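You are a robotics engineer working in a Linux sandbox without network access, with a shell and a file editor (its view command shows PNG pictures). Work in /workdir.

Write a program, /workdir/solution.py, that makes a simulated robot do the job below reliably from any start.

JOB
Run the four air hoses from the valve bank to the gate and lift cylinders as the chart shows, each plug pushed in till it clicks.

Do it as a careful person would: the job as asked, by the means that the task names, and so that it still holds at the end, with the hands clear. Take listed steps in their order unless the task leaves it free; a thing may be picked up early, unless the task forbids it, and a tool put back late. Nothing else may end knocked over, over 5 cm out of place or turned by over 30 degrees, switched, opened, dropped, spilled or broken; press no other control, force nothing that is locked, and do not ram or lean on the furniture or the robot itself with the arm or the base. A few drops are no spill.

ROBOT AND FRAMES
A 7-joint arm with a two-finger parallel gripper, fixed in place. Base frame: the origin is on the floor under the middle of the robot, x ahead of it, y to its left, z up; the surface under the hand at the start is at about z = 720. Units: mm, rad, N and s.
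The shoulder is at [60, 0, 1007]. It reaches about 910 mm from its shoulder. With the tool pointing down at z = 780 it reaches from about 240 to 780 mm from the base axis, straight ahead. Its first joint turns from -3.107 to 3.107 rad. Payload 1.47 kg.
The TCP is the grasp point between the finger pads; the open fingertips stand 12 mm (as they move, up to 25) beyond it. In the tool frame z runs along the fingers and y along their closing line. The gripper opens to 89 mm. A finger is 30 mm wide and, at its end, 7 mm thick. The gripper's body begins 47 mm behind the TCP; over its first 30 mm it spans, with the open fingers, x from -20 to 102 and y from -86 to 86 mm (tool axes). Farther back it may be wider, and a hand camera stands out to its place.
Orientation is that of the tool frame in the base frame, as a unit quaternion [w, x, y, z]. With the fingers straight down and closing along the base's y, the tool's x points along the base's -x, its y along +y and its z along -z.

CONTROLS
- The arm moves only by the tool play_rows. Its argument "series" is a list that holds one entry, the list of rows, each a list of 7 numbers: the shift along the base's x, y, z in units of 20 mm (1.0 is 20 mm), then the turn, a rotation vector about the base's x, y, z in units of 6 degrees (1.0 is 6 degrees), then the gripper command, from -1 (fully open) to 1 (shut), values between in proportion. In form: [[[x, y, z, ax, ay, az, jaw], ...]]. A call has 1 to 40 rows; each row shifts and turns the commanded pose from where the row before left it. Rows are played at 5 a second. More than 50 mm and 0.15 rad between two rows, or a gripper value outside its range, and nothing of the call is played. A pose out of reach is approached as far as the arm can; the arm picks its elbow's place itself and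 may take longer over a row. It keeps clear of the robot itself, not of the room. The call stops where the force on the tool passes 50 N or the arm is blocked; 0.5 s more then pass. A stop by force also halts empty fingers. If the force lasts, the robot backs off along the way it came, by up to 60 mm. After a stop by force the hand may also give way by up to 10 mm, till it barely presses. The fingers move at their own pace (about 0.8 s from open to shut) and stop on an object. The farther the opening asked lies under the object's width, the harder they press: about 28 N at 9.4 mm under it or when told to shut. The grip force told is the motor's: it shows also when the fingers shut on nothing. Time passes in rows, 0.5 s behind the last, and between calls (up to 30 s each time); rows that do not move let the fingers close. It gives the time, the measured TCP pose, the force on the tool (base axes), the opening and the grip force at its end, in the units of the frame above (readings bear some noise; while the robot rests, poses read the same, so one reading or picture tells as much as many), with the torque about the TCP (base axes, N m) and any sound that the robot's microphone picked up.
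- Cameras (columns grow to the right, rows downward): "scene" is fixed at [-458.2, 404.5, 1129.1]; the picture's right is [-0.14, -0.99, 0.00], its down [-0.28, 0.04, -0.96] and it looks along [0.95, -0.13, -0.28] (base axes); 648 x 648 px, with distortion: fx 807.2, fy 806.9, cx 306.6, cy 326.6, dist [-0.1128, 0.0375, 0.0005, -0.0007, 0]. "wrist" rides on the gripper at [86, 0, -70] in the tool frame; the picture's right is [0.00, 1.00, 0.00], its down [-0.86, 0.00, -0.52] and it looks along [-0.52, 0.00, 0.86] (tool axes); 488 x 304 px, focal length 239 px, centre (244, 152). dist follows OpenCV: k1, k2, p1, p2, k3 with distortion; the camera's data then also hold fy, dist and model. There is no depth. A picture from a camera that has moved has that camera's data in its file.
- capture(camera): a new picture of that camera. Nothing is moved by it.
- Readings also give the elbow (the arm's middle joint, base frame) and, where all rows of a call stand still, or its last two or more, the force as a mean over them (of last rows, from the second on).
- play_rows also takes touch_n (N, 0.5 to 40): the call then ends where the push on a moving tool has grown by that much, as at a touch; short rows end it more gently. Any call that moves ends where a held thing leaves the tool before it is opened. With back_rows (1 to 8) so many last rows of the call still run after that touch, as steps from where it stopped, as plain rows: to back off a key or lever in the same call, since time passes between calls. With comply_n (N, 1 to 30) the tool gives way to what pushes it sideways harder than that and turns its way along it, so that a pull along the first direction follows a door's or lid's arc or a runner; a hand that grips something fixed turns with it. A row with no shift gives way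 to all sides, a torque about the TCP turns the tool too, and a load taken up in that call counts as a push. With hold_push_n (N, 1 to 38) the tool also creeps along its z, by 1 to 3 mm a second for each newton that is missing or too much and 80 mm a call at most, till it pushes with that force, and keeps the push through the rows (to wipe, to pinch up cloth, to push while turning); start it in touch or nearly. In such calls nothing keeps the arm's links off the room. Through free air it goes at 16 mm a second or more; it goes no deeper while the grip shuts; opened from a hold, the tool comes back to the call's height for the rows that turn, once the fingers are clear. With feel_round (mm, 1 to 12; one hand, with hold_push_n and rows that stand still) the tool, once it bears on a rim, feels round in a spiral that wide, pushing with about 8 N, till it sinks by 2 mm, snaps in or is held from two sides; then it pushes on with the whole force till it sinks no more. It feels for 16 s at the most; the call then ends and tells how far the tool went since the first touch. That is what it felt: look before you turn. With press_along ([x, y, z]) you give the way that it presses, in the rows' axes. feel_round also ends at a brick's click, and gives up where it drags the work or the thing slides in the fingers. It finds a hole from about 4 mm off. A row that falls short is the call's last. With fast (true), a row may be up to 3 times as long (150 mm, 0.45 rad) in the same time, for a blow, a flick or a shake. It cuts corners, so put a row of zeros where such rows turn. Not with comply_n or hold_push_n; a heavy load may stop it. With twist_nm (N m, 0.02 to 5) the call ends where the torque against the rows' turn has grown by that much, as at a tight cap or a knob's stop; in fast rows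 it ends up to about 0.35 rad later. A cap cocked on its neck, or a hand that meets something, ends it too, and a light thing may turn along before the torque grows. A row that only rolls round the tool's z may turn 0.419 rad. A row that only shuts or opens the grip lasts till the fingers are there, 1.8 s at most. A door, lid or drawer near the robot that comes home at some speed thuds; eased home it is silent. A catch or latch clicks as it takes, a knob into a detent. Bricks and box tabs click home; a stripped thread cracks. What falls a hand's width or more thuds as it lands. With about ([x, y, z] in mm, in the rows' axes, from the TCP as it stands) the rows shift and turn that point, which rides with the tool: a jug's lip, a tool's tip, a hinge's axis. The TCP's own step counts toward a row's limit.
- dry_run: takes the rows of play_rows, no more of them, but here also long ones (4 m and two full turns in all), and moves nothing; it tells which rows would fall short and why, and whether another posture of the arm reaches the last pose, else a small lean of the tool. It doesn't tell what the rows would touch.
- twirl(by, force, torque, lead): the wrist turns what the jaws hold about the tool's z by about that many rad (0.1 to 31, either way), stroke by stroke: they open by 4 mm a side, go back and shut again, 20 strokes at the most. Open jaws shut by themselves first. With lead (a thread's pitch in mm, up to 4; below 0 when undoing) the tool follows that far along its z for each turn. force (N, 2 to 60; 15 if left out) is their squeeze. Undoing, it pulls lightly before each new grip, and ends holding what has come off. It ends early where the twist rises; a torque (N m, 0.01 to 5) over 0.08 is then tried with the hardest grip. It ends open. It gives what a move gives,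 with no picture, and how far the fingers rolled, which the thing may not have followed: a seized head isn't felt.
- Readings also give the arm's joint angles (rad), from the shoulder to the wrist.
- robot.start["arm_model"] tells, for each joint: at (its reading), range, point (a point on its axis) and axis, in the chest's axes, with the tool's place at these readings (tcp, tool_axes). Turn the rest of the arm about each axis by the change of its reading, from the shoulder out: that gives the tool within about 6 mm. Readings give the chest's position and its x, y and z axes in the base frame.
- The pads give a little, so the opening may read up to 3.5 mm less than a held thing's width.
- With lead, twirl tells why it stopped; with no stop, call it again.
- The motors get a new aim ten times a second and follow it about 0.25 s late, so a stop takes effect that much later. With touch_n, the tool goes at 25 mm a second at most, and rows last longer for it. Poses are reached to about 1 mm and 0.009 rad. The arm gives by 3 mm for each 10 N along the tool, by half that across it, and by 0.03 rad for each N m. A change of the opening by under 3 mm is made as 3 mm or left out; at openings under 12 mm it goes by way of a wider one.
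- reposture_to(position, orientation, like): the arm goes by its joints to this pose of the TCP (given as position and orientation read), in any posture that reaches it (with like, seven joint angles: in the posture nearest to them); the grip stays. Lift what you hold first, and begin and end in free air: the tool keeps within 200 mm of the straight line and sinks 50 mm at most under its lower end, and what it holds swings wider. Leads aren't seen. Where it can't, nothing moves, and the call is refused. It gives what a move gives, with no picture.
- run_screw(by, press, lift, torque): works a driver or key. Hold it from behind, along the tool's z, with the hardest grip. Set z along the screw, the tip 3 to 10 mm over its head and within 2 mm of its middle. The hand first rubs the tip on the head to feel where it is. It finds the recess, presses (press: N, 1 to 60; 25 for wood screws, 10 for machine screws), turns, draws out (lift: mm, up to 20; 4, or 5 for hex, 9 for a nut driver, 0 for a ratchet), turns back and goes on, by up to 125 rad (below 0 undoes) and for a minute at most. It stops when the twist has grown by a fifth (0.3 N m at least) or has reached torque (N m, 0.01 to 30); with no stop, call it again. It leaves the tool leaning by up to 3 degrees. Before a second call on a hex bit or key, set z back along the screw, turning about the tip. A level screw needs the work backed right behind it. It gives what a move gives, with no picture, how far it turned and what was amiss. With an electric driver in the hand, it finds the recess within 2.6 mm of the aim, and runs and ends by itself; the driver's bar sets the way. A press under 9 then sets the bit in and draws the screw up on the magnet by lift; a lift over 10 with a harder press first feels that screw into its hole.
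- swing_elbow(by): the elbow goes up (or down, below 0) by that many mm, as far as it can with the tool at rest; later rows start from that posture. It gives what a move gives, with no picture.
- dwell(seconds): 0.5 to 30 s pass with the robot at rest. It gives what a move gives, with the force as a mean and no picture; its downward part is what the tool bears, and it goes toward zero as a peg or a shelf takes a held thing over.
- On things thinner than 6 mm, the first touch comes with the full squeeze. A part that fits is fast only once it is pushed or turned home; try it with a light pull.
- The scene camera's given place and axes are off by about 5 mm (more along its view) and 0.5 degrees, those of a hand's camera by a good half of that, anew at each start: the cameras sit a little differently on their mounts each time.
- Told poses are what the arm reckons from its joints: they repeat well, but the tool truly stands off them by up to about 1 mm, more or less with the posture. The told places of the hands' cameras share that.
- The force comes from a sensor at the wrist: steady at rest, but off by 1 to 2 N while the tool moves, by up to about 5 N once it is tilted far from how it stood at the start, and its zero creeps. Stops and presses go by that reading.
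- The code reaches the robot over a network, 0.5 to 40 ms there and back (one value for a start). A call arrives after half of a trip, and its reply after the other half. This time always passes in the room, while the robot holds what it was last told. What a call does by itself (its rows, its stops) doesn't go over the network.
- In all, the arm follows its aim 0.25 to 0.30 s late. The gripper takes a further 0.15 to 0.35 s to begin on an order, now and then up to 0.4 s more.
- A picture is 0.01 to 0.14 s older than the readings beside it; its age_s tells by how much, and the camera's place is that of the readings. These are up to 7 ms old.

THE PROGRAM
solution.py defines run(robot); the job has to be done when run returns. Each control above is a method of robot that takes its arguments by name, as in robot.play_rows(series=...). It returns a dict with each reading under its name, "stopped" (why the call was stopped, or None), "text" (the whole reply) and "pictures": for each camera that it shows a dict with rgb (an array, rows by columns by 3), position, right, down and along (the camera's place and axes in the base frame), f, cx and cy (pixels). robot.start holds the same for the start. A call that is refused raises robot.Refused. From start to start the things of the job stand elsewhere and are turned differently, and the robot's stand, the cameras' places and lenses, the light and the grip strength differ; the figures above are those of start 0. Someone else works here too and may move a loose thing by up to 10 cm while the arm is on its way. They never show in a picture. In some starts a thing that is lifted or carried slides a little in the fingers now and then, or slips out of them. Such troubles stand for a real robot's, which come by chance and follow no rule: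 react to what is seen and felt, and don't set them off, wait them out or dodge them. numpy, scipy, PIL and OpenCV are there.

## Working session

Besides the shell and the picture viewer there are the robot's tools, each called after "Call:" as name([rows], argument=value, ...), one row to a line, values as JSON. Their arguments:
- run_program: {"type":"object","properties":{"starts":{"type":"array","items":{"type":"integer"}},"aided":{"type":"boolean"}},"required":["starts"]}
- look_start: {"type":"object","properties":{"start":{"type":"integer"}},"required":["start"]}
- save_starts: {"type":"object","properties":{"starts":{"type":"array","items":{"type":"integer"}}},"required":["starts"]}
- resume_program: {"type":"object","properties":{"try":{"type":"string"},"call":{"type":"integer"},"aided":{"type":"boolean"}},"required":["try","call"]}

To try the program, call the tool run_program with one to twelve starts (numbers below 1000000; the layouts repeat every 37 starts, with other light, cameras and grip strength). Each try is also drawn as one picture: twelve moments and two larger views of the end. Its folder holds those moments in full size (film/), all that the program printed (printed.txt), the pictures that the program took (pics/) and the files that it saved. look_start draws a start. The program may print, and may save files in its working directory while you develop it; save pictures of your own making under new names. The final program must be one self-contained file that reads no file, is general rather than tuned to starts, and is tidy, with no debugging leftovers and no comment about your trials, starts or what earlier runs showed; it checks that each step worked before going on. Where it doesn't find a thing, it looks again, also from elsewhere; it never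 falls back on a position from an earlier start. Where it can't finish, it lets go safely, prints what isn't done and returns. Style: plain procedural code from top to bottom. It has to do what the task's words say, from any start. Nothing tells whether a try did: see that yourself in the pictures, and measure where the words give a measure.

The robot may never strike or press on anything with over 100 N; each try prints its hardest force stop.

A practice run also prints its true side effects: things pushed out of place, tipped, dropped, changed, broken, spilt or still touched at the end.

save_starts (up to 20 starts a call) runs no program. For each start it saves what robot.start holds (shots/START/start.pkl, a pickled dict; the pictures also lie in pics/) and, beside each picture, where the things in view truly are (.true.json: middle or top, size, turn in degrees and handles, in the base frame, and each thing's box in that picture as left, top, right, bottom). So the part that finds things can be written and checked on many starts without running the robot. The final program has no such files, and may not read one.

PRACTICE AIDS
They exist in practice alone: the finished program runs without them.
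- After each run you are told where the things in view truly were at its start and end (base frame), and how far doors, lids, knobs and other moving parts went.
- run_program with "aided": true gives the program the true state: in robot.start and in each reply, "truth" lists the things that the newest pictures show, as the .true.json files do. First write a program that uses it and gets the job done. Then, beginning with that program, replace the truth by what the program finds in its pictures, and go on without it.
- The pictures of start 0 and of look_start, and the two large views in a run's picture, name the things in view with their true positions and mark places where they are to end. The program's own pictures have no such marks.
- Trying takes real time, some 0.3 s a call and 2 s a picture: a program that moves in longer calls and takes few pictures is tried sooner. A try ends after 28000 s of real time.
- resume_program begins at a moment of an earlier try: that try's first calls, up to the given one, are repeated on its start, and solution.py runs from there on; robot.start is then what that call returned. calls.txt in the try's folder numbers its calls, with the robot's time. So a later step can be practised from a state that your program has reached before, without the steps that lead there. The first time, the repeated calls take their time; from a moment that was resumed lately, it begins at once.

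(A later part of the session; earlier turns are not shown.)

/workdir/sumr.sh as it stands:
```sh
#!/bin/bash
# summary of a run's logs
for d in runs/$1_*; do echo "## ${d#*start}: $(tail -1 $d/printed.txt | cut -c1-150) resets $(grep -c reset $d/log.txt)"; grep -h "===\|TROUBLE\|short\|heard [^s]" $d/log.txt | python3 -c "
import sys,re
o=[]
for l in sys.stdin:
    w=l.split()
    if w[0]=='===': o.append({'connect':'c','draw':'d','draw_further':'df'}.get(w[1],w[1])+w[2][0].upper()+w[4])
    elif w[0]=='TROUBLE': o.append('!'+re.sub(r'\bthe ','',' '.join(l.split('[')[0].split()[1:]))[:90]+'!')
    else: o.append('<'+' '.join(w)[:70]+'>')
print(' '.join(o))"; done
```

Call:
run_program(starts=[0,3,7,8,9,10,17,20,23,25,29,34])

```text
start 0: the program ran to its end; ended at 1173 s after 736 calls; force stops 0; side effects: none; picture: runs/020_start0/film.png
truly, at the start (base frame, mm): red air hose middle [640.0, 273.0, 724.0]; red hose plug middle [438.0, 433.0, 728.0], turned -165.0 degrees; red hose plug middle [843.0, 113.0, 728.0], turned -154.0 degrees; blue air hose middle [360.0, 244.0, 727.0]; blue hose plug middle [209.0, 450.0, 728.0], turned 11.0 degrees; blue hose plug middle [527.0, 48.0, 728.0], turned -141.0 degrees; yellow air hose middle [647.0, 361.0, 724.0]; yellow hose plug middle [453.0, 531.0, 728.0], turned -148.0 degrees; yellow hose plug middle [841.0, 191.0, 728.0], turned 156.0 degrees; green air hose middle [409.0, 198.0, 725.0]; green hose plug middle [225.0, 377.0, 728.0], turned 47.0 degrees; green hose plug middle [602.0, 27.0, 728.0], turned -131.0 degrees
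truly, at the end (base frame, mm): red air hose middle [290.0, 215.0, 740.0]; red hose plug middle [339.0, 353.0, 762.0], turned 134.0 degrees; red hose plug middle [431.0, 260.0, 762.0], turned 135.0 degrees; blue air hose middle [493.0, 41.0, 739.0]; blue hose plug middle [464.0, 227.0, 762.0], turned -43.0 degrees; blue hose plug middle [685.0, 6.0, 762.0], turned -49.0 degrees; yellow air hose middle [305.0, 227.0, 747.0]; yellow hose plug middle [275.0, 416.0, 762.0], turned -43.0 degrees; yellow hose plug middle [496.0, 195.0, 762.0], turned -47.0 degrees; green air hose middle [482.0, 21.0, 745.0]; green hose plug middle [621.0, 70.0, 762.0], turned 135.0 degrees; green hose plug middle [529.0, 162.0, 762.0], turned 135.0 degrees
done 8

start 3: the program ran to its end; ended at 789 s after 517 calls; force stops 0; side effects: none; picture: runs/020_start3/film.png
truly, at the start (base frame, mm): red air hose middle [690.0, 144.0, 724.0]; red hose plug middle [511.0, 330.0, 728.0], turned -178.0 degrees; red hose plug middle [883.0, -26.0, 728.0], turned -135.0 degrees; blue air hose middle [416.0, 179.0, 725.0]; blue hose plug middle [264.0, 385.0, 728.0], turned 43.0 degrees; blue hose plug middle [514.0, -55.0, 728.0], turned -151.0 degrees; yellow air hose middle [648.0, 173.0, 727.0]; yellow hose plug middle [547.0, 398.0, 728.0], turned -138.0 degrees; yellow hose plug middle [630.0, -71.0, 735.0], turned -14.0 degrees; green air hose middle [476.0, 54.0, 724.0]; green hose plug middle [285.0, 225.0, 728.0], turned 73.0 degrees; green hose plug middle [666.0, -118.0, 728.0], turned 51.0 degrees; hose chart middle [835.0, 353.0, 853.0], turned -50.0 degrees
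truly, at the end (base frame, mm): red air hose middle [359.0, 146.0, 744.0]; red hose plug middle [409.0, 282.0, 762.0], turned 135.0 degrees; red hose plug middle [502.0, 190.0, 762.0], turned 135.0 degrees; blue air hose middle [565.0, -31.0, 743.0]; blue hose plug middle [535.0, 157.0, 762.0], turned -44.0 degrees; blue hose plug middle [756.0, -64.0, 762.0], turned -152.0 degrees; yellow air hose middle [377.0, 159.0, 742.0]; yellow hose plug middle [346.0, 346.0, 762.0], turned 136.0 degrees; yellow hose plug middle [567.0, 125.0, 762.0], turned 135.0 degrees; green air hose middle [545.0, -39.0, 739.0]; green hose plug middle [600.0, 92.0, 762.0], turned -49.0 degrees; green hose plug middle [692.0, -1.0, 762.0], turned -49.0 degrees
done 8

start 7: the program ran to its end; ended at 623 s after 389 calls; force stops 0; side effects: none; picture: runs/020_start7/film.png
truly, at the start (base frame, mm): red air hose middle [556.0, 300.0, 724.0]; red hose plug middle [382.0, 490.0, 728.0], turned -174.0 degrees; red hose plug middle [731.0, 110.0, 728.0], turned -163.0 degrees; blue air hose middle [463.0, 146.0, 724.0]; blue hose plug middle [284.0, 332.0, 728.0], turned 71.0 degrees; blue hose plug middle [641.0, -41.0, 728.0], turned -147.0 degrees; yellow air hose middle [688.0, 258.0, 724.0]; yellow hose plug middle [486.0, 419.0, 728.0], turned -146.0 degrees; yellow hose plug middle [889.0, 97.0, 728.0], turned 159.0 degrees; green air hose middle [384.0, 137.0, 724.0]; green hose plug middle [189.0, 306.0, 728.0], turned 143.0 degrees; green hose plug middle [579.0, -32.0, 728.0], turned -150.0 degrees
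truly, at the end (base frame, mm): red air hose middle [326.0, 180.0, 741.0]; red hose plug middle [374.0, 317.0, 762.0], turned 134.0 degrees; red hose plug middle [467.0, 225.0, 762.0], turned 135.0 degrees; blue air hose middle [529.0, 4.0, 744.0]; blue hose plug middle [499.0, 192.0, 762.0], turned -44.0 degrees; blue hose plug middle [720.0, -29.0, 762.0], turned -49.0 degrees; yellow air hose middle [340.0, 192.0, 749.0]; yellow hose plug middle [311.0, 381.0, 762.0], turned -48.0 degrees; yellow hose plug middle [532.0, 160.0, 762.0], turned -49.0 degrees; green air hose middle [510.0, -4.0, 739.0]; green hose plug middle [564.0, 127.0, 762.0], turned -49.0 degrees; green hose plug middle [657.0, 34.0, 762.0], turned -50.0 degrees
done 8

start 8: the program ran to its end; ended at 1207 s after 764 calls; force stops 0; side effects: none; picture: runs/020_start8/film.png
truly, at the start (base frame, mm): red air hose middle [652.0, 205.0, 725.0]; red hose plug middle [472.0, 388.0, 729.0], turned -117.0 degrees; red hose plug middle [860.0, 56.0, 729.0], turned 37.0 degrees; blue air hose middle [500.0, 83.0, 725.0]; blue hose plug middle [355.0, 297.0, 729.0], turned -47.0 degrees; blue hose plug middle [650.0, -127.0, 729.0], turned -46.0 degrees; yellow air hose middle [695.0, 194.0, 727.0]; yellow hose plug middle [545.0, 404.0, 728.0], turned 30.0 degrees; yellow hose plug middle [861.0, -2.0, 728.0], turned -134.0 degrees; green air hose middle [427.0, 150.0, 726.0]; green hose plug middle [226.0, 293.0, 728.0], turned -138.0 degrees; green hose plug middle [670.0, 121.0, 729.0], turned 79.0 degrees; hose chart middle [773.0, 422.0, 853.0], turned -48.0 degrees
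truly, at the end (base frame, mm): red air hose middle [325.0, 183.0, 745.0]; red hose plug middle [374.0, 317.0, 762.0], turned -52.0 degrees; red hose plug middle [467.0, 225.0, 762.0], turned -43.0 degrees; blue air hose middle [534.0, 2.0, 744.0]; blue hose plug middle [499.0, 192.0, 762.0], turned 137.0 degrees; blue hose plug middle [720.0, -29.0, 762.0], turned 132.0 degrees; yellow air hose middle [340.0, 194.0, 744.0]; yellow hose plug middle [311.0, 381.0, 762.0], turned -17.0 degrees; yellow hose plug middle [532.0, 160.0, 762.0], turned 135.0 degrees; green air hose middle [519.0, -15.0, 744.0]; green hose plug middle [564.0, 127.0, 762.0], turned -45.0 degrees; green hose plug middle [657.0, 35.0, 762.0], turned -45.0 degrees
done 8

start 9: the program ran to its end; ended at 984 s after 710 calls; force stops 2, the hardest at 61 N; side effects: none; picture: runs/020_start9/film.png
truly, at the start (base frame, mm): red air hose middle [598.0, 244.0, 724.0]; red hose plug middle [409.0, 420.0, 728.0], turned -169.0 degrees; red hose plug middle [787.0, 68.0, 728.0], turned -158.0 degrees; blue air hose middle [343.0, 221.0, 724.0]; blue hose plug middle [210.0, 442.0, 728.0], turned 58.0 degrees; blue hose plug middle [477.0, 0.0, 728.0], turned -159.0 degrees; yellow air hose middle [605.0, 385.0, 727.0]; yellow hose plug middle [383.0, 517.0, 728.0], turned -121.0 degrees; yellow hose plug middle [831.0, 264.0, 729.0], turned 48.0 degrees; green air hose middle [459.0, 95.0, 724.0]; green hose plug middle [301.0, 299.0, 728.0], turned 175.0 degrees; green hose plug middle [617.0, -109.0, 728.0], turned -162.0 degrees
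truly, at the end (base frame, mm): red air hose middle [289.0, 215.0, 741.0]; red hose plug middle [339.0, 353.0, 762.0], turned 135.0 degrees; red hose plug middle [431.0, 260.0, 762.0], turned 135.0 degrees; blue air hose middle [494.0, 39.0, 744.0]; blue hose plug middle [464.0, 227.0, 762.0], turned -43.0 degrees; blue hose plug middle [685.0, 6.0, 762.0], turned -51.0 degrees; yellow air hose middle [260.0, 656.0, 843.0]; yellow hose plug middle [103.0, 738.0, 702.0], turned 83.0 degrees; yellow hose plug middle [420.0, 572.0, 781.0], turned -175.0 degrees; green air hose middle [477.0, 29.0, 739.0]; green hose plug middle [529.0, 163.0, 762.0], turned -49.0 degrees; green hose plug middle [621.0, 70.0, 762.0], turned 151.0 degrees
done 6

start 10: the program ran to its end; ended at 872 s after 558 calls; force stops 0; side effects: none; picture: runs/020_start10/film.png
truly, at the start (base frame, mm): red air hose middle [202.0, 552.0, 724.0]; red hose plug middle [-56.0, 546.0, 728.0], turned -125.0 degrees; red hose plug middle [460.0, 557.0, 728.0], turned -114.0 degrees; blue air hose middle [190.0, 367.0, 724.0]; blue hose plug middle [-64.0, 410.0, 728.0], turned 105.0 degrees; blue hose plug middle [440.0, 302.0, 728.0], turned -118.0 degrees; yellow air hose middle [197.0, 626.0, 724.0]; yellow hose plug middle [455.0, 624.0, 728.0], turned -163.0 degrees; green air hose middle [267.0, 350.0, 725.0]; green hose plug middle [21.0, 274.0, 728.0], turned 106.0 degrees; green hose plug middle [516.0, 413.0, 728.0], turned -81.0 degrees; hose chart middle [220.0, 821.0, 853.0], turned 0.0 degrees
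truly, at the end (base frame, mm): red air hose middle [152.0, 307.0, 740.0]; red hose plug middle [90.0, 439.0, 762.0], turned 178.0 degrees; red hose plug middle [221.0, 439.0, 762.0], turned -179.0 degrees; blue air hose middle [421.0, 328.0, 739.0]; blue hose plug middle [267.0, 439.0, 762.0], turned 6.0 degrees; blue hose plug middle [580.0, 439.0, 762.0], turned -13.0 degrees; yellow air hose middle [155.0, 327.0, 748.0]; yellow hose plug middle [0.0, 439.0, 762.0], turned -179.0 degrees; yellow hose plug middle [313.0, 439.0, 762.0], turned -179.0 degrees; green air hose middle [428.0, 306.0, 746.0]; green hose plug middle [490.0, 439.0, 762.0], turned -180.0 degrees; green hose plug middle [359.0, 439.0, 762.0], turned 180.0 degrees
done 8

start 17: the program ran to its end; ended at 714 s after 441 calls; force stops 0; side effects: none; picture: runs/020_start17/film.png
truly, at the start (base frame, mm): red air hose middle [553.0, -242.0, 724.0]; red hose plug middle [521.0, 14.0, 728.0], turned -179.0 degrees; blue air hose middle [379.0, -75.0, 724.0]; blue hose plug middle [385.0, 182.0, 728.0], turned 29.0 degrees; blue hose plug middle [370.0, -333.0, 728.0], turned 165.0 degrees; yellow air hose middle [583.0, -133.0, 724.0]; yellow hose plug middle [538.0, 121.0, 728.0], turned 180.0 degrees; yellow hose plug middle [627.0, -388.0, 728.0], turned 68.0 degrees; green air hose middle [352.0, -255.0, 725.0]; green hose plug middle [406.0, -3.0, 729.0], turned -74.0 degrees
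truly, at the end (base frame, mm): red air hose middle [307.0, -52.0, 741.0]; red hose plug middle [439.0, -121.0, 762.0], turned -90.0 degrees; red hose plug middle [439.0, 10.0, 762.0], turned -89.0 degrees; blue air hose middle [327.0, -321.0, 743.0]; blue hose plug middle [439.0, -167.0, 762.0], turned -89.0 degrees; yellow air hose middle [328.0, -55.0, 741.0]; yellow hose plug middle [439.0, 100.0, 762.0], turned -90.0 degrees; yellow hose plug middle [439.0, -213.0, 762.0], turned -91.0 degrees; green air hose middle [308.0, -313.0, 739.0]; green hose plug middle [439.0, -259.0, 762.0], turned -93.0 degrees
done 8

start 20: the program ran to its end; ended at 700 s after 436 calls; force stops 0; side effects: none; picture: runs/020_start20/film.png
truly, at the start (base frame, mm): red air hose middle [671.0, 182.0, 762.0]; red hose plug middle [459.0, 254.0, 739.0], turned -56.0 degrees; red hose plug middle [877.0, 43.0, 728.0], turned 53.0 degrees; blue air hose middle [377.0, 145.0, 724.0]; blue hose plug middle [225.0, 354.0, 728.0], turned 61.0 degrees; blue hose plug middle [530.0, -63.0, 728.0], turned -154.0 degrees; yellow air hose middle [634.0, 261.0, 724.0]; yellow hose plug middle [475.0, 464.0, 728.0], turned -144.0 degrees; yellow hose plug middle [790.0, 56.0, 728.0], turned 172.0 degrees; green air hose middle [470.0, 122.0, 725.0]; green hose plug middle [259.0, 272.0, 729.0], turned 34.0 degrees; green hose plug middle [676.0, -33.0, 728.0], turned -127.0 degrees
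truly, at the end (base frame, mm): red air hose middle [360.0, 144.0, 746.0]; red hose plug middle [502.0, 189.0, 762.0], turned -45.0 degrees; red hose plug middle [409.0, 282.0, 762.0], turned -45.0 degrees; blue air hose middle [564.0, -30.0, 739.0]; blue hose plug middle [535.0, 157.0, 762.0], turned -45.0 degrees; blue hose plug middle [756.0, -64.0, 762.0], turned -49.0 degrees; yellow air hose middle [376.0, 158.0, 742.0]; yellow hose plug middle [346.0, 346.0, 762.0], turned -45.0 degrees; yellow hose plug middle [567.0, 124.0, 762.0], turned -46.0 degrees; green air hose middle [550.0, -45.0, 740.0]; green hose plug middle [600.0, 92.0, 762.0], turned 143.0 degrees; green hose plug middle [692.0, -1.0, 762.0], turned 135.0 degrees
done 8

start 23: the program ran to its end; ended at 1015 s after 711 calls; force stops 0; side effects: air yellow hose a on the floor; air yellow hose b on the floor; picture: runs/020_start23/film.png
truly, at the start (base frame, mm): red air hose middle [285.0, 634.0, 724.0]; red hose plug middle [31.0, 685.0, 728.0], turned -109.0 degrees; red hose plug middle [536.0, 577.0, 728.0], turned -115.0 degrees; blue air hose middle [374.0, 278.0, 724.0]; blue hose plug middle [116.0, 289.0, 728.0], turned 115.0 degrees; blue hose plug middle [632.0, 267.0, 728.0], turned -103.0 degrees; yellow air hose middle [175.0, 597.0, 727.0]; yellow hose plug middle [-81.0, 621.0, 729.0], turned -94.0 degrees; yellow hose plug middle [430.0, 617.0, 728.0], turned 98.0 degrees; green air hose middle [189.0, 335.0, 724.0]; green hose plug middle [-69.0, 345.0, 728.0], turned -178.0 degrees; green hose plug middle [447.0, 325.0, 728.0], turned -112.0 degrees
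truly, at the end (base frame, mm): red air hose middle [112.0, 359.0, 735.0]; red hose plug middle [177.0, 432.0, 728.0], turned 92.0 degrees; red hose plug middle [221.0, 436.0, 762.0], turned 179.0 degrees; blue air hose middle [422.0, 326.0, 743.0]; blue hose plug middle [267.0, 439.0, 761.0], turned 4.0 degrees; blue hose plug middle [580.0, 439.0, 762.0], turned -1.0 degrees; yellow air hose middle [333.0, 249.0, 4.0]; yellow hose plug middle [452.0, 21.0, 8.0], turned 32.0 degrees; green air hose middle [413.0, 308.0, 739.0]; green hose plug middle [359.0, 439.0, 762.0], turned -3.0 degrees; green hose plug middle [490.0, 439.0, 762.0], turned -1.0 degrees
done 4

start 25: the program ran to its end; ended at 1070 s after 674 calls; force stops 0; side effects: none; picture: runs/020_start25/film.png
truly, at the start (base frame, mm): red air hose middle [527.0, -402.0, 725.0]; red hose plug middle [495.0, -146.0, 728.0], turned -172.0 degrees; red hose plug middle [558.0, -659.0, 728.0], turned 7.0 degrees; blue air hose middle [250.0, -431.0, 724.0]; blue hose plug middle [221.0, -178.0, 728.0], turned -172.0 degrees; blue hose plug middle [222.0, -686.0, 728.0], turned 153.0 degrees; yellow air hose middle [520.0, -321.0, 724.0]; yellow hose plug middle [538.0, -64.0, 728.0], turned 159.0 degrees; yellow hose plug middle [487.0, -577.0, 728.0], turned 137.0 degrees; green air hose middle [320.0, -338.0, 724.0]; green hose plug middle [330.0, -80.0, 728.0], turned 152.0 degrees; green hose plug middle [309.0, -596.0, 728.0], turned 159.0 degrees
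truly, at the end (base frame, mm): red air hose middle [257.0, -208.0, 743.0]; red hose plug middle [389.0, -140.0, 762.0], turned 92.0 degrees; red hose plug middle [389.0, -271.0, 762.0], turned -89.0 degrees; blue air hose middle [277.0, -471.0, 744.0]; blue hose plug middle [389.0, -317.0, 762.0], turned -81.0 degrees; blue hose plug middle [389.0, -630.0, 762.0], turned 95.0 degrees; yellow air hose middle [278.0, -193.0, 751.0]; yellow hose plug middle [389.0, -50.0, 762.0], turned -93.0 degrees; yellow hose plug middle [389.0, -363.0, 762.0], turned -90.0 degrees; green air hose middle [258.0, -464.0, 739.0]; green hose plug middle [389.0, -409.0, 762.0], turned -94.0 degrees; green hose plug middle [389.0, -540.0, 762.0], turned -100.0 degrees
done 8

start 29: the program ran to its end; ended at 941 s after 604 calls; force stops 0; side effects: none; picture: runs/020_start29/film.png
truly, at the start (base frame, mm): red air hose middle [303.0, 631.0, 724.0]; red hose plug middle [47.0, 595.0, 728.0], turned -118.0 degrees; red hose plug middle [558.0, 667.0, 728.0], turned -107.0 degrees; blue air hose middle [321.0, 409.0, 724.0]; blue hose plug middle [64.0, 414.0, 728.0], turned 105.0 degrees; blue hose plug middle [579.0, 396.0, 728.0], turned -174.0 degrees; yellow air hose middle [169.0, 692.0, 724.0]; yellow hose plug middle [-88.0, 709.0, 728.0], turned -111.0 degrees; yellow hose plug middle [427.0, 675.0, 728.0], turned -166.0 degrees; green air hose middle [164.0, 348.0, 724.0]; green hose plug middle [-92.0, 325.0, 728.0], turned 160.0 degrees; green hose plug middle [417.0, 325.0, 728.0], turned 85.0 degrees
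truly, at the end (base frame, mm): red air hose middle [106.0, 359.0, 742.0]; red hose plug middle [171.0, 489.0, 762.0], turned -165.0 degrees; red hose plug middle [40.0, 489.0, 762.0], turned 0.0 degrees; blue air hose middle [370.0, 378.0, 739.0]; blue hose plug middle [217.0, 489.0, 762.0], turned 4.0 degrees; blue hose plug middle [530.0, 489.0, 762.0], turned -2.0 degrees; yellow air hose middle [105.0, 377.0, 750.0]; yellow hose plug middle [-50.0, 489.0, 762.0], turned -178.0 degrees; yellow hose plug middle [263.0, 489.0, 762.0], turned -180.0 degrees; green air hose middle [379.0, 356.0, 745.0]; green hose plug middle [309.0, 489.0, 762.0], turned 0.0 degrees; green hose plug middle [440.0, 489.0, 762.0], turned 0.0 degrees
done 8

start 34: the program ran to its end; ended at 1174 s after 737 calls; force stops 0; side effects: none; picture: runs/020_start34/film.png
truly, at the start (base frame, mm): red air hose middle [568.0, -439.0, 724.0]; red hose plug middle [588.0, -181.0, 728.0], turned 139.0 degrees; red hose plug middle [548.0, -696.0, 728.0], turned 150.0 degrees; blue air hose middle [352.0, -270.0, 724.0]; blue hose plug middle [280.0, -23.0, 728.0], turned 31.0 degrees; blue hose plug middle [407.0, -521.0, 728.0], turned 69.0 degrees; yellow air hose middle [640.0, -271.0, 724.0]; yellow hose plug middle [664.0, -14.0, 728.0], turned 157.0 degrees; yellow hose plug middle [616.0, -528.0, 728.0], turned 102.0 degrees; green air hose middle [348.0, -405.0, 725.0]; green hose plug middle [391.0, -157.0, 729.0], turned -45.0 degrees; green hose plug middle [366.0, -660.0, 728.0], turned -174.0 degrees
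truly, at the end (base frame, mm): red air hose middle [366.0, -112.0, 733.0]; red hose plug middle [493.0, 83.0, 728.0], turned 134.0 degrees; red hose plug middle [439.0, -271.0, 762.0], turned 90.0 degrees; blue air hose middle [325.0, -474.0, 755.0]; blue hose plug middle [439.0, -317.0, 762.0], turned -91.0 degrees; blue hose plug middle [439.0, -630.0, 762.0], turned -91.0 degrees; yellow air hose middle [640.0, -271.0, 724.0]; yellow hose plug middle [664.0, -14.0, 728.0], turned 157.0 degrees; yellow hose plug middle [616.0, -528.0, 728.0], turned 102.0 degrees; green air hose middle [307.0, -470.0, 739.0]; green hose plug middle [439.0, -409.0, 762.0], turned -87.0 degrees; green hose plug middle [439.0, -540.0, 762.0], turned -104.0 degrees
done 5
```

```bash
cd /workdir; ./sumr.sh 020
```

```text
## 0: done 8 resets 9
cB19 cB52 dG89 cG112 !there is no room for fingers at green plug 187.5 116 None! dfG123 cG153 dfG182 lay_outG212 lay_outG248 !something is in way of green plug 409.9 257 stopped in row 9: force on tool changed by as ! cG272 dfG301 lay_outG331 lay_outG366 pull_clearG402 !grip on green hose is not clean 671.4 412 None! pull_clearG428 cG456 cG487 dR526 cR558 cR589 dY630 cY662 cY696
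## 10: done 8 resets 18
dG21 cB48 cB81 cG112 !green plug is not seen well 182.6 116 None! dfG125 cG154 !there is no room for fingers at green plug 238.9 158 None! dfG173 lay_outG204 lay_outG238 cG274 cG302 dR341 cR378 cR408 dY448 cY482 cY514
## 17: done 8 resets 7
dG21 cB48 cB80 cG108 !something is in way of green plug 196.9 118 stopped in row 9: force on tool changed by as ! dfG127 cG158 cG189 dY228 cY258 cY291 lay_outR330 cR365 cR397
## 20: done 8 resets 4
cB19 cB54 !something is in way of blue plug 108.6 65 stopped in row 9: force on tool changed by as mu! dG76 cG99 cG127 cB158 dY192 cY222 cY255 pull_clearR291 lay_outR319 cR353 cR394
## 23: done 4 resets 44
dB21 cB45 cB79 cG115 cG145 dY187 cY223 !there is no room for fingers at yellow plug 354.6 227 None! cY244 !there is no room for fingers at yellow plug 381.8 248 None! cY265 !there is no room for fingers at yellow plug 406.0 269 None! cY286 !there is no room for fingers at yellow plug 431.7 290 None! dR307 cR341 dR383 <short [-462. -72.9 125. ] 27.0 [ 3. -0.1 -1. 2.5 0. 0.6 -0.7] None> cR420 !red plug is not seen well 633.2 424 None! cR439 !red plug is not seen well 656.3 443 None! cR458 !red plug is not seen well 678.8 462 None! lay_outR477 <heard thud 489> !hand fell 29 mm short (stopped in row 34: held thing left tool; commanded pose is now meas! cY507 !yellow plug is not where it was seen 748.7 511 None! cY528 !yellow plug is not where it was seen 775.5 532 None! lay_outR549 !red plug is not where it was seen 805.0 553 None! lay_outY582 !yellow plug is not where it was seen 854.4 588 None! dR605 !red plug is not seen well 880.6 609 None! lay_outR624 !red plug is not seen well 905.8 628 None! <heard thud, thud 630> dR643 !red plug is not seen well 929.2 647 None! pull_clearR662 !hand fell 11 mm short (out of reach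) 965.7 673 None! pull_clearY702 !yellow hose lies clear nowhere 1004.3 702 None!
## 25: done 8 resets 6
dB20 cB46 cB75 cG106 cG134 dR172 cR202 !there is no room for fingers at red plug 321.1 206 None! cR219 !there is no room for fingers at red plug 341.4 223 None! cR238 !there is no room for fingers at red plug 366.1 242 None! dY255 cY290 start_overY328 <heard pop 337> cY361 !there is no room for fingers at yellow plug 562.4 365 None! cY378 !there is no room for fingers at yellow plug 585.6 382 None! dR395 cR430 cR458 cY495 lay_outY526 lay_outY568 cY602 cY635
## 29: done 8 resets 19
dG21 cB46 cB81 lay_outG130 cG158 cG191 dR230 cR267 cR306 <short [-463.6 102.1 116. ] 25.0 [ 1.9 1.4 1.4 0.4 -1.6 2. -0.1] None> <short [-463.6 102.1 116. ] 38.0 [ 1.9 1.2 0.8 0.5 -1. 1.9 -0.1] None> cR342 !there is no room for fingers at red plug 546.5 346 None! cR359 !there is no room for fingers at red plug 567.8 363 None! start_overR376 <heard pop 387> cR414 cR455 dY492 cY526 cY563
## 3: done 8 resets 4
dG20 cB43 cB77 cG108 cG138 dR179 cR209 !something is in way of red plug 343.6 220 stopped in row 9: force on tool changed by as mu! cR235 !there is no room for fingers at red plug 366.4 239 None! cR254 !something is in way of red plug 403.0 263 stopped in row 9: force on tool changed by as mu! dY278 cY308 cY337 cY370 cR408 cR447 cR477
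## 34: done 5 resets 7
dB20 cB45 dG76 cB99 !something is in way of blue plug 166.7 109 stopped in row 9: force on tool changed by as m! cB118 !something is in way of blue plug 195.5 129 stopped in row 9: force on tool changed by as m! cG138 !there is no room for fingers at green plug 211.7 142 None! dfG149 cB178 !something is in way of blue plug 277.2 187 stopped in row 9: force on tool changed by as m! start_overB202 <heard pop 210> dfB226 cB249 cG280 cG311 dfB346 lay_outB378 lay_outB410 !there is no room for fingers at blue plug 648.8 414 None! cB429 !there is no room for fingers at blue plug 673.9 433 None! dfB446 lay_outB475 lay_outB511 pull_clearB544 pull_clearB575 cB602 cB639 dR675 cR708
## 7: done 8 resets 3
dG19 cB44 cB77 cG109 cG140 dR181 cR211 cR245 dY283 cY315 cY349
## 8: done 8 resets 8
cB19 cB53 dG83 lay_outG112 cG139 dfG163 cG194 cG223 !green plug is not seen well 369.4 229 None! cG236 !green plug is not seen well 382.4 240 None! cG253 !green plug is not seen well 403.9 257 None! start_overG270 <heard pop 279> dfG301 lay_outG330 cG367 cG407 dR444 cR474 !something is in way of red plug 777.2 483 stopped in row 9: force on tool changed by as mu! cR498 !something is in way of red plug 809.1 508 stopped in row 9: force on tool changed by as mu! cR525 !something is in way of red plug 847.2 537 stopped in row 9: force on tool changed by as mu! dY552 cY582 cY613 cY645 cR682 cR718
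## 9: done 6 resets 15
cB19 cB49 dG80 cG103 cG134 dR173 cR205 cR239 dY281 cY314 !yellow plug is not seen well 505.8 318 None! cY333 !yellow plug is not where it was seen 530.9 337 None! cY350 !yellow plug is not where it was seen 551.3 354 None! cY369 !yellow plug is not where it was seen 573.6 373 None! lay_outY398 lay_outY434 <short [-200.5 172.4 121. ] 39.0 [ 1.3 0.7 -0.5 1.5 0. 1.1 1.7] stopped> <short [-200.5 172.4 121. ] 83.0 [ 1. 0.6 -0. 1.4 -0.3 1.2 1.9] stopped> !something is in way of hand 684.4 443 stopped in row 2: force on tool changed by as much a! cY456 !yellow plug is not where it was seen 706.9 460 None! cY475 !yellow plug is not where it was seen 732.8 479 None! <short [-233.6 -81.8 317.9] 30.0 [ 0.7 -0.5 0.3 2.4 0. 1.1 0.2] None> pull_clearY507 !yellow hose lies clear nowhere 776.0 511 None! pull_clearY536 !yellow hose lies clear nowhere 802.9 536 None! pull_clearY559 !yellow hose lies clear nowhere 826.3 559 None! pull_clearY584 !yellow hose lies clear nowhere 852.8 584 None! pull_clearY607 !yellow hose lies clear nowhere 876.3 607 None! pull_clearY632 !yellow hose lies clear nowhere 902.8 632 None! pull_clearY655 !yellow hose lies clear nowhere 926.3 655 None! pull_clearY680 !yellow hose lies clear nowhere 952.8 680 None! pull_clearY703 !yellow hose lies clear nowhere 975.9 703 None!
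```

```bash
cd /workdir && wc -l src/*.py && cat src/a_head.py src/b_motion.py
```

```text
  163 src/a_head.py
  204 src/b_motion.py
  156 src/c_fixtures.py
  178 src/d_plugs.py
  186 src/e_grasp.py
  210 src/f_carry.py
  184 src/g_main.py
   31 src/z_debug.py
   16 src/z_test1.py
   18 src/z_test2.py
   27 src/z_test3.py
 1373 total
"""Runs the four air hoses from the valve bank to the gate and lift cylinders.

The program finds the row of fixtures, calibrates the hand camera on it, and then, plug
by plug, looks, picks, pushes the plug in till it clicks and tries it with a light pull.

Row frame: the origin lies on the bench under the middle of the valve bank's front face;
u runs along the row towards the lift cylinder, n into the ports and z up. Units: mm, rad, N.
"""
import itertools

import cv2
import numpy as np
from scipy import ndimage
from scipy.optimize import least_squares
from scipy.spatial import cKDTree
from scipy.spatial.transform import Rotation

# The chart: each hose with its valve port and its cylinder port.
CHART = {
    "red": ("valve 1", "gate B"),
    "blue": ("valve 2", "lift B"),
    "yellow": ("valve 3", "gate A"),
    "green": ("valve 4", "lift A"),
}

# The fixtures, in the row frame.
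BENCH_Z = 720.0
PORT_Z = 42.0
PORT_U = {
    "gate A": -290.0, "gate B": -200.0,
    "valve 1": -69.0, "valve 2": -23.0, "valve 3": 23.0, "valve 4": 69.0,
    "lift A": 200.0, "lift B": 290.0,
}
BUTTONS = np.array([[u, 18.3, 101.5] for u in (-69.0, -23.0, 23.0, 69.0)])
BODIES = np.array([  # from u, to u, from n, to n, top
    [-125, 125, -11, 61, 4], [-97, 97, 0, 50, 70], [-84, 84, 6, 46, 102],
    [156, 334, -12, 62, 4], [184, 216, 0, 50, 70], [216, 274, 2, 48, 66], [274, 306, 0, 50, 70], [306, 364, 12, 38, 55],
    [-334, -156, -12, 62, 4], [-216, -184, 0, 50, 70], [-274, -216, 2, 48, 66], [-306, -274, 0, 50, 70],
    [-364, -306, 12, 38, 55],
], float)

# The hoses. A plug's centre is the middle of its coloured sleeve; its axis points to its tip.
HUES = {"red": (0.92, 0.06), "blue": (-0.38, 0.68), "yellow": (0.13, -1.0), "green": (-0.70, -0.38)}
HOSE_RADIUS = 3.0
HOSE_LENGTH = 502.0
PLUG_RADIUS = 8.0
PLUG_NOSE = 32.0
SEATED_DEPTH = 18.3
HOME_TOLERANCE = 2.8
FRONT_LANE = -95.0
REAR_LANE = 160.0

# The robot.
SHOULDER = np.array([60.0, 0.0, 1007.0])
CAMERA_IN_TOOL = np.array([86.0, 0.0, -70.0])
UPPER_ARM = 298.0
FOREARM = 351.0
MAST_BEARING = 1.72
FULL_OPENING = 89.0
PICK_OPENING = 22.0
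FINGERTIP = 24.5
UP = np.array([0.0, 0.0, 1.0])

# What the program has learned in this run.
state = {}


class Trouble(Exception):
    """A step did not work."""


# ---------------------------------------------------------------- frames and cameras

def wrap(angle):
    return (angle + np.pi) % (2 * np.pi) - np.pi


def unit(vector):
    return vector / np.linalg.norm(vector, axis=-1, keepdims=True)


def heading(vector):
    return np.arctan2(vector[1], vector[0])


def level(angle):
    return np.array([np.cos(angle), np.sin(angle), 0.0])


def turn_matrix(rotation_vector):
    return Rotation.from_rotvec(rotation_vector).as_matrix()


def turn_vector(matrix):
    return Rotation.from_matrix(matrix).as_rotvec()


def tool_axes(yaw, lean=0.0, roll=0.0):
    """Fingers down and the camera towards yaw; lean lifts the camera, roll lifts a finger."""
    x = level(yaw)
    upright = np.column_stack([x, np.cross(-UP, x), -UP])
    return upright @ turn_matrix([0.0, lean, 0.0]) @ turn_matrix([roll, 0.0, 0.0])


def row_to_base(points, row=None):
    x, y, inward = state["row"] if row is None else row
    axes = np.array([level(inward - np.pi / 2), level(inward), UP])
    return np.asarray(points, float) @ axes + [x, y, BENCH_Z]


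def base_to_row(points):
    x, y, inward = state["row"]
    axes = np.array([level(inward - np.pi / 2), level(inward), UP])
    return (np.asarray(points, float) - [x, y, BENCH_Z]) @ axes.T


def remounted(camera, mount):
    """The camera's data, corrected by a shift and a turn in its own axes."""
    axes = np.column_stack([camera["right"], camera["down"], camera["along"]])
    right, down, along = (axes @ turn_matrix(mount[3:])).T
    return dict(camera, position=camera["position"] + axes @ mount[:3], right=right, down=down, along=along)


def project(camera, points):
    offset = np.asarray(points, float) - camera["position"]
    depth = np.maximum(offset @ camera["along"], 1e-3)
    x = offset @ camera["right"] / depth
    y = offset @ camera["down"] / depth
    return np.stack([x * camera["f"] + camera["cx"], y * camera["f"] + camera["cy"]], -1)


def pixel_rays(camera, pixels):
    pixels = np.asarray(pixels, float).reshape(-1, 2)
    if "dist" in camera:
        lens = np.array([[camera["f"], 0, camera["cx"]], [0, camera["fy"], camera["cy"]], [0, 0, 1.0]])
        flat = cv2.undistortPoints(pixels[:, None], lens, np.asarray(camera["dist"], float))[:, 0]
    else:
        flat = (pixels - [camera["cx"], camera["cy"]]) / camera["f"]
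    return unit(flat[:, :1] * camera["right"] + flat[:, 1:] * camera["down"] + camera["along"])


def pixels_at_height(camera, pixels, z):
    rays = pixel_rays(camera, pixels)
    reach = (z - camera["position"][2]) / np.minimum(rays[:, 2], -1e-3)
    return camera["position"] + rays * reach[:, None]


def sample(image, pixels):
    """The image's values at pixel places of any shape; zero outside the picture."""
    places = [pixels[..., 1], pixels[..., 0]]
    return ndimage.map_coordinates(image, places, order=1, output=float)


def in_clear_view(pixels, margin=6):
    """Whether hand-camera pixels lie in the picture and beside the open fingers."""
    column, row = pixels[..., 0], pixels[..., 1]
    inside = (column > margin) & (column < 487 - margin) & (row > margin) & (row < 303 - margin)
    aside = np.abs(column - 244)
    finger = (row > 187 - margin) & (aside > 82 - margin + np.maximum(row - 240, 0) * 0.6)
    finger &= aside < 128 + margin + (row - 187) * 0.95
    return inside & ~finger


# ---------------------------------------------------------------- moving the arm

def note_reading(reply):
    w, x, y, z = reply["orientation"]
    state["position"] = np.array(reply["position"], float)
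    state["axes"] = Rotation.from_quat([x, y, z, w]).as_matrix()
    state["reading"] = reply
    return reply


def jaw_command(opening):
    return float(np.clip(1 - 2 * opening / FULL_OPENING, -1, 1))


def make_row(shift=(0, 0, 0), turn=(0, 0, 0)):
    return [*(float(v) / 20 for v in shift), *(float(np.degrees(v)) / 6 for v in turn), state["jaw"]]


def play(robot, rows, **options):
    """Plays any number of rows, up to the first call that is stopped."""
    for first in range(0, len(rows), 40):
        reply = note_reading(robot.play_rows(series=[rows[first:first + 40]], **options))
        if reply["stopped"]:
            break
    return reply


def set_opening(robot, opening):
    state["jaw"] = jaw_command(opening)
    return play(robot, [make_row()] * 3)


def bearing(position):
    return heading(position - SHOULDER)


def feasible_yaw(position, yaw):
    """The nearest yaw that the wrist's stop allows at that place."""
    return bearing(position) - np.clip(wrap(bearing(position) - yaw), -2.98, 2.98)


def reach_margin(position, axes):
    """About how far the pose is from stretching the arm, folding it, or leaning it back onto the mast."""
    flange = position - 247.0 * axes[:, 2] - SHOULDER
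    wrist = flange - 76.0 * unit(flange - (flange @ axes[:, 2]) * axes[:, 2])
    distance = np.linalg.norm(wrist)
    fold = np.arccos(np.clip((UPPER_ARM ** 2 + distance ** 2 - FOREARM ** 2) / (2 * UPPER_ARM * distance), -1, 1))
    lean = np.arctan2(wrist @ level(bearing(position)), wrist[2]) - fold
    return min(638.0 - distance, distance - 135.0, 200.0 * (lean + 0.35))


def within_reach(pivot, position, axes, margin=15.0):
    """The pose, tilted about the pivot towards or away from the shoulder no more than the reach asks."""
    hinge = np.cross(level(bearing(pivot)), UP)
    best = None
    for tilt in sorted(np.arange(-45, 73) * 0.02, key=abs):
        turn = turn_matrix(hinge * tilt)
        pose = pivot + turn @ (position - pivot), turn @ axes
        if best is None or reach_margin(*pose) > reach_margin(*best):
            best = pose
        if reach_margin(*best) > margin:
            break
    return best


def yaw_and_tilt(axes):
    """Splits the tool's axes into a yaw with the fingers down and a tilt about a level axis."""
    hinge = np.cross(-UP, axes[:, 2])
    angle = np.arctan2(np.linalg.norm(hinge), -axes[2, 2])
    tilt = hinge / max(np.linalg.norm(hinge), 1e-9) * angle
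    return heading((turn_matrix(-tilt) @ axes)[:, 0]), tilt


def rows_through(poses, step):
    """Rows from the present pose through the given ones; the wrist never turns across its stop."""
    position, axes = state["position"], state["axes"]
    yaw, tilt = yaw_and_tilt(axes)
    wrist = state["reading"]["joint angles"][6]
    yaw = bearing(position) - wrist - wrap(bearing(position) - yaw - wrist)
    rows = []
    for goal, goal_axes in poses:
        goal_yaw, goal_tilt = yaw_and_tilt(goal_axes)
        goal_yaw = bearing(goal) - wrap(bearing(goal) - goal_yaw)
        if abs(wrap(goal_yaw - yaw)) < 0.2:
            goal_yaw = yaw + wrap(goal_yaw - yaw)
        turning = np.hypot(goal_yaw - yaw, 1.2 * np.linalg.norm(goal_tilt - tilt))
        count = int(max(1, np.ceil(np.linalg.norm(goal - position) / step), np.ceil(turning / 0.13)))
        start = position
        berth = min(np.hypot(*(start - SHOULDER)[:2]), np.hypot(*(goal - SHOULDER)[:2]), 380.0)
        for share in np.arange(1, count + 1) / count:
            point = start + share * (goal - start)
            point = point + level(bearing(point)) * max(0.0, berth - np.hypot(*(point - SHOULDER)[:2]))
            now = turn_matrix(tilt + share * (goal_tilt - tilt)) @ tool_axes(yaw + share * (goal_yaw - yaw))
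            rows.append(make_row(point - position, turn_vector(now @ axes.T)))
            position, axes = point, now
        yaw, tilt = goal_yaw, goal_tilt
    return rows


def move_through(robot, poses, step=36.0, **options):
    """Moves through the poses; raises Trouble if the tool does not get to the last."""
    goal, goal_axes = poses[-1]
    reply = play(robot, rows_through(poses, step), **options)
    missing = np.linalg.norm(state["position"] - goal)
    askew = np.linalg.norm(turn_vector(state["axes"] @ goal_axes.T))
    if missing > 6 or askew > 0.06:
        raise Trouble(f"the hand fell {missing:.0f} mm short ({reply['stopped'] or 'out of reach'})")
    return reply


def move_to(robot, position, axes=None, **options):
    return move_through(robot, [(position, state["axes"] if axes is None else axes)], **options)


def settle_at(robot, position, axes, tolerance=0.45):
    """Moves to a pose and takes out what is left of the servo's error."""
    for _ in range(4):
        move_to(robot, position, axes)
        if np.linalg.norm(state["position"] - position) < tolerance:
            break


def rise_to(robot, height):
    if state["position"][2] < BENCH_Z + height - 2:
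        play(robot, rows_through([(np.array([*state["position"][:2], BENCH_Z + height]), state["axes"])], 30.0))


def posture_suits(position):
    """Whether the elbow is up, or, for a place near the robot's mast, swung away from the mast."""
    joints = state["reading"]["joint angles"]
    low, high = (0.25, 1.6) if bearing(position) > MAST_BEARING - 0.35 else (-0.8, 0.9)
    return low < joints[2] < high and joints[1] > -0.9


def reset_posture(robot, position, axes):
    """Goes to a free place above the bench and takes a posture there that suits the given pose."""
    angle = min(bearing(position), MAST_BEARING - 0.2)
    way = SHOULDER * [1, 1, 0] + 520.0 * level(angle) + (BENCH_Z + 250.0) * UP
    yaw = feasible_yaw(way, yaw_and_tilt(axes)[0])
    play(robot, rows_through([(way, tool_axes(yaw))], 36.0))
    rise_to(robot, 200.0)
    swivel = 0.7 if bearing(position) > MAST_BEARING - 0.35 else 0.0
    like = [angle - 0.75 * swivel, 0.3, swivel, 1.6, -0.2 * swivel, 1.3, wrap(angle - yaw)]
    x, y, z, w = Rotation.from_matrix(tool_axes(yaw)).as_quat()
    try:
        note_reading(robot.reposture_to(position=[float(v) for v in way], orientation=[float(v) for v in (w, x, y, z)],
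                                        like=[float(v) for v in like]))
    except robot.Refused as refusal:
        print(refusal)
    log("   reset", np.round(like, 1), np.round(state["reading"]["joint angles"], 1))  # DEBUG


def travel_to(robot, position, axes):
    """Takes the empty hand to a pose above the fixtures, or as near to it as it gets."""
    rise_to(robot, 130.0)
    for attempt in range(2):
        if attempt or not posture_suits(position):
            reset_posture(robot, position, axes)
        poses = [(position, axes)]
        if position[2] < BENCH_Z + 125.0:
            poses.insert(0, (np.array([*position[:2], BENCH_Z + 140.0]), axes))
        play(robot, rows_through(poses, 36.0))
        if np.linalg.norm(state["position"] - position) < 25:
            break
        log("   short", base_to_row(position) if "row" in state else position, np.linalg.norm(state["position"] - position).round(), np.round(state["reading"]["joint angles"], 1), state["reading"]["stopped"])  # DEBUG


def hand_outline(opening):
    """Points on the outside of the fingers, the gripper and its camera, in the tool frame."""
    points = [(x, y, -56.0) for x in range(35, 110, 10) for y in (-18, 0, 18)]
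    for z in np.arange(FINGERTIP, -80, -3.75):
        wide = opening / 2 + np.interp(-z, [-18, -17, 12, 22, 32, 42], [7, 13.5, 13.5, 23, 35, 51])
        deep = np.interp(-z, [40, 47, 55], [15, 22, 32])
        points += [(x * deep, y * wide, z) for x in (-1, 0, 1) for y in (-1, -0.5, 0, 0.5, 1)]
    return np.array(points)


def hand_clearance(position, axes, opening=PICK_OPENING):
    """How far the hand in that pose is from the nearest fixture."""
    u, n, z = base_to_row(position + hand_outline(opening) @ axes.T).T[..., None]
    left, right, front, back, top = BODIES.T
    gaps = np.maximum([np.maximum(left - u, u - right), np.maximum(front - n, n - back), z - top], 0)
    return np.linalg.norm(gaps, axis=0).min()


def take_picture(robot):
    raw = robot.capture(camera="wrist")["pictures"]["wrist"]
    return remounted(raw, state["mount"])


def look_at(robot, target, distance, axes, slant):
    """A picture with the target at that distance from the camera, slant off the fingers' direction."""
    sight = np.array([-np.sin(slant), 0.0, np.cos(slant)])
    position, axes = within_reach(target, target - axes @ (CAMERA_IN_TOOL + distance * sight), axes)
    while "row" in state and hand_clearance(position, axes, FULL_OPENING) < 12:
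        position = position + 5 * UP
    travel_to(robot, position, axes)
    return take_picture(robot)


def look_down_on(robot, target, height, yaw, lean=0.25):
    return look_at(robot, target, height, tool_axes(yaw, lean), lean)
```

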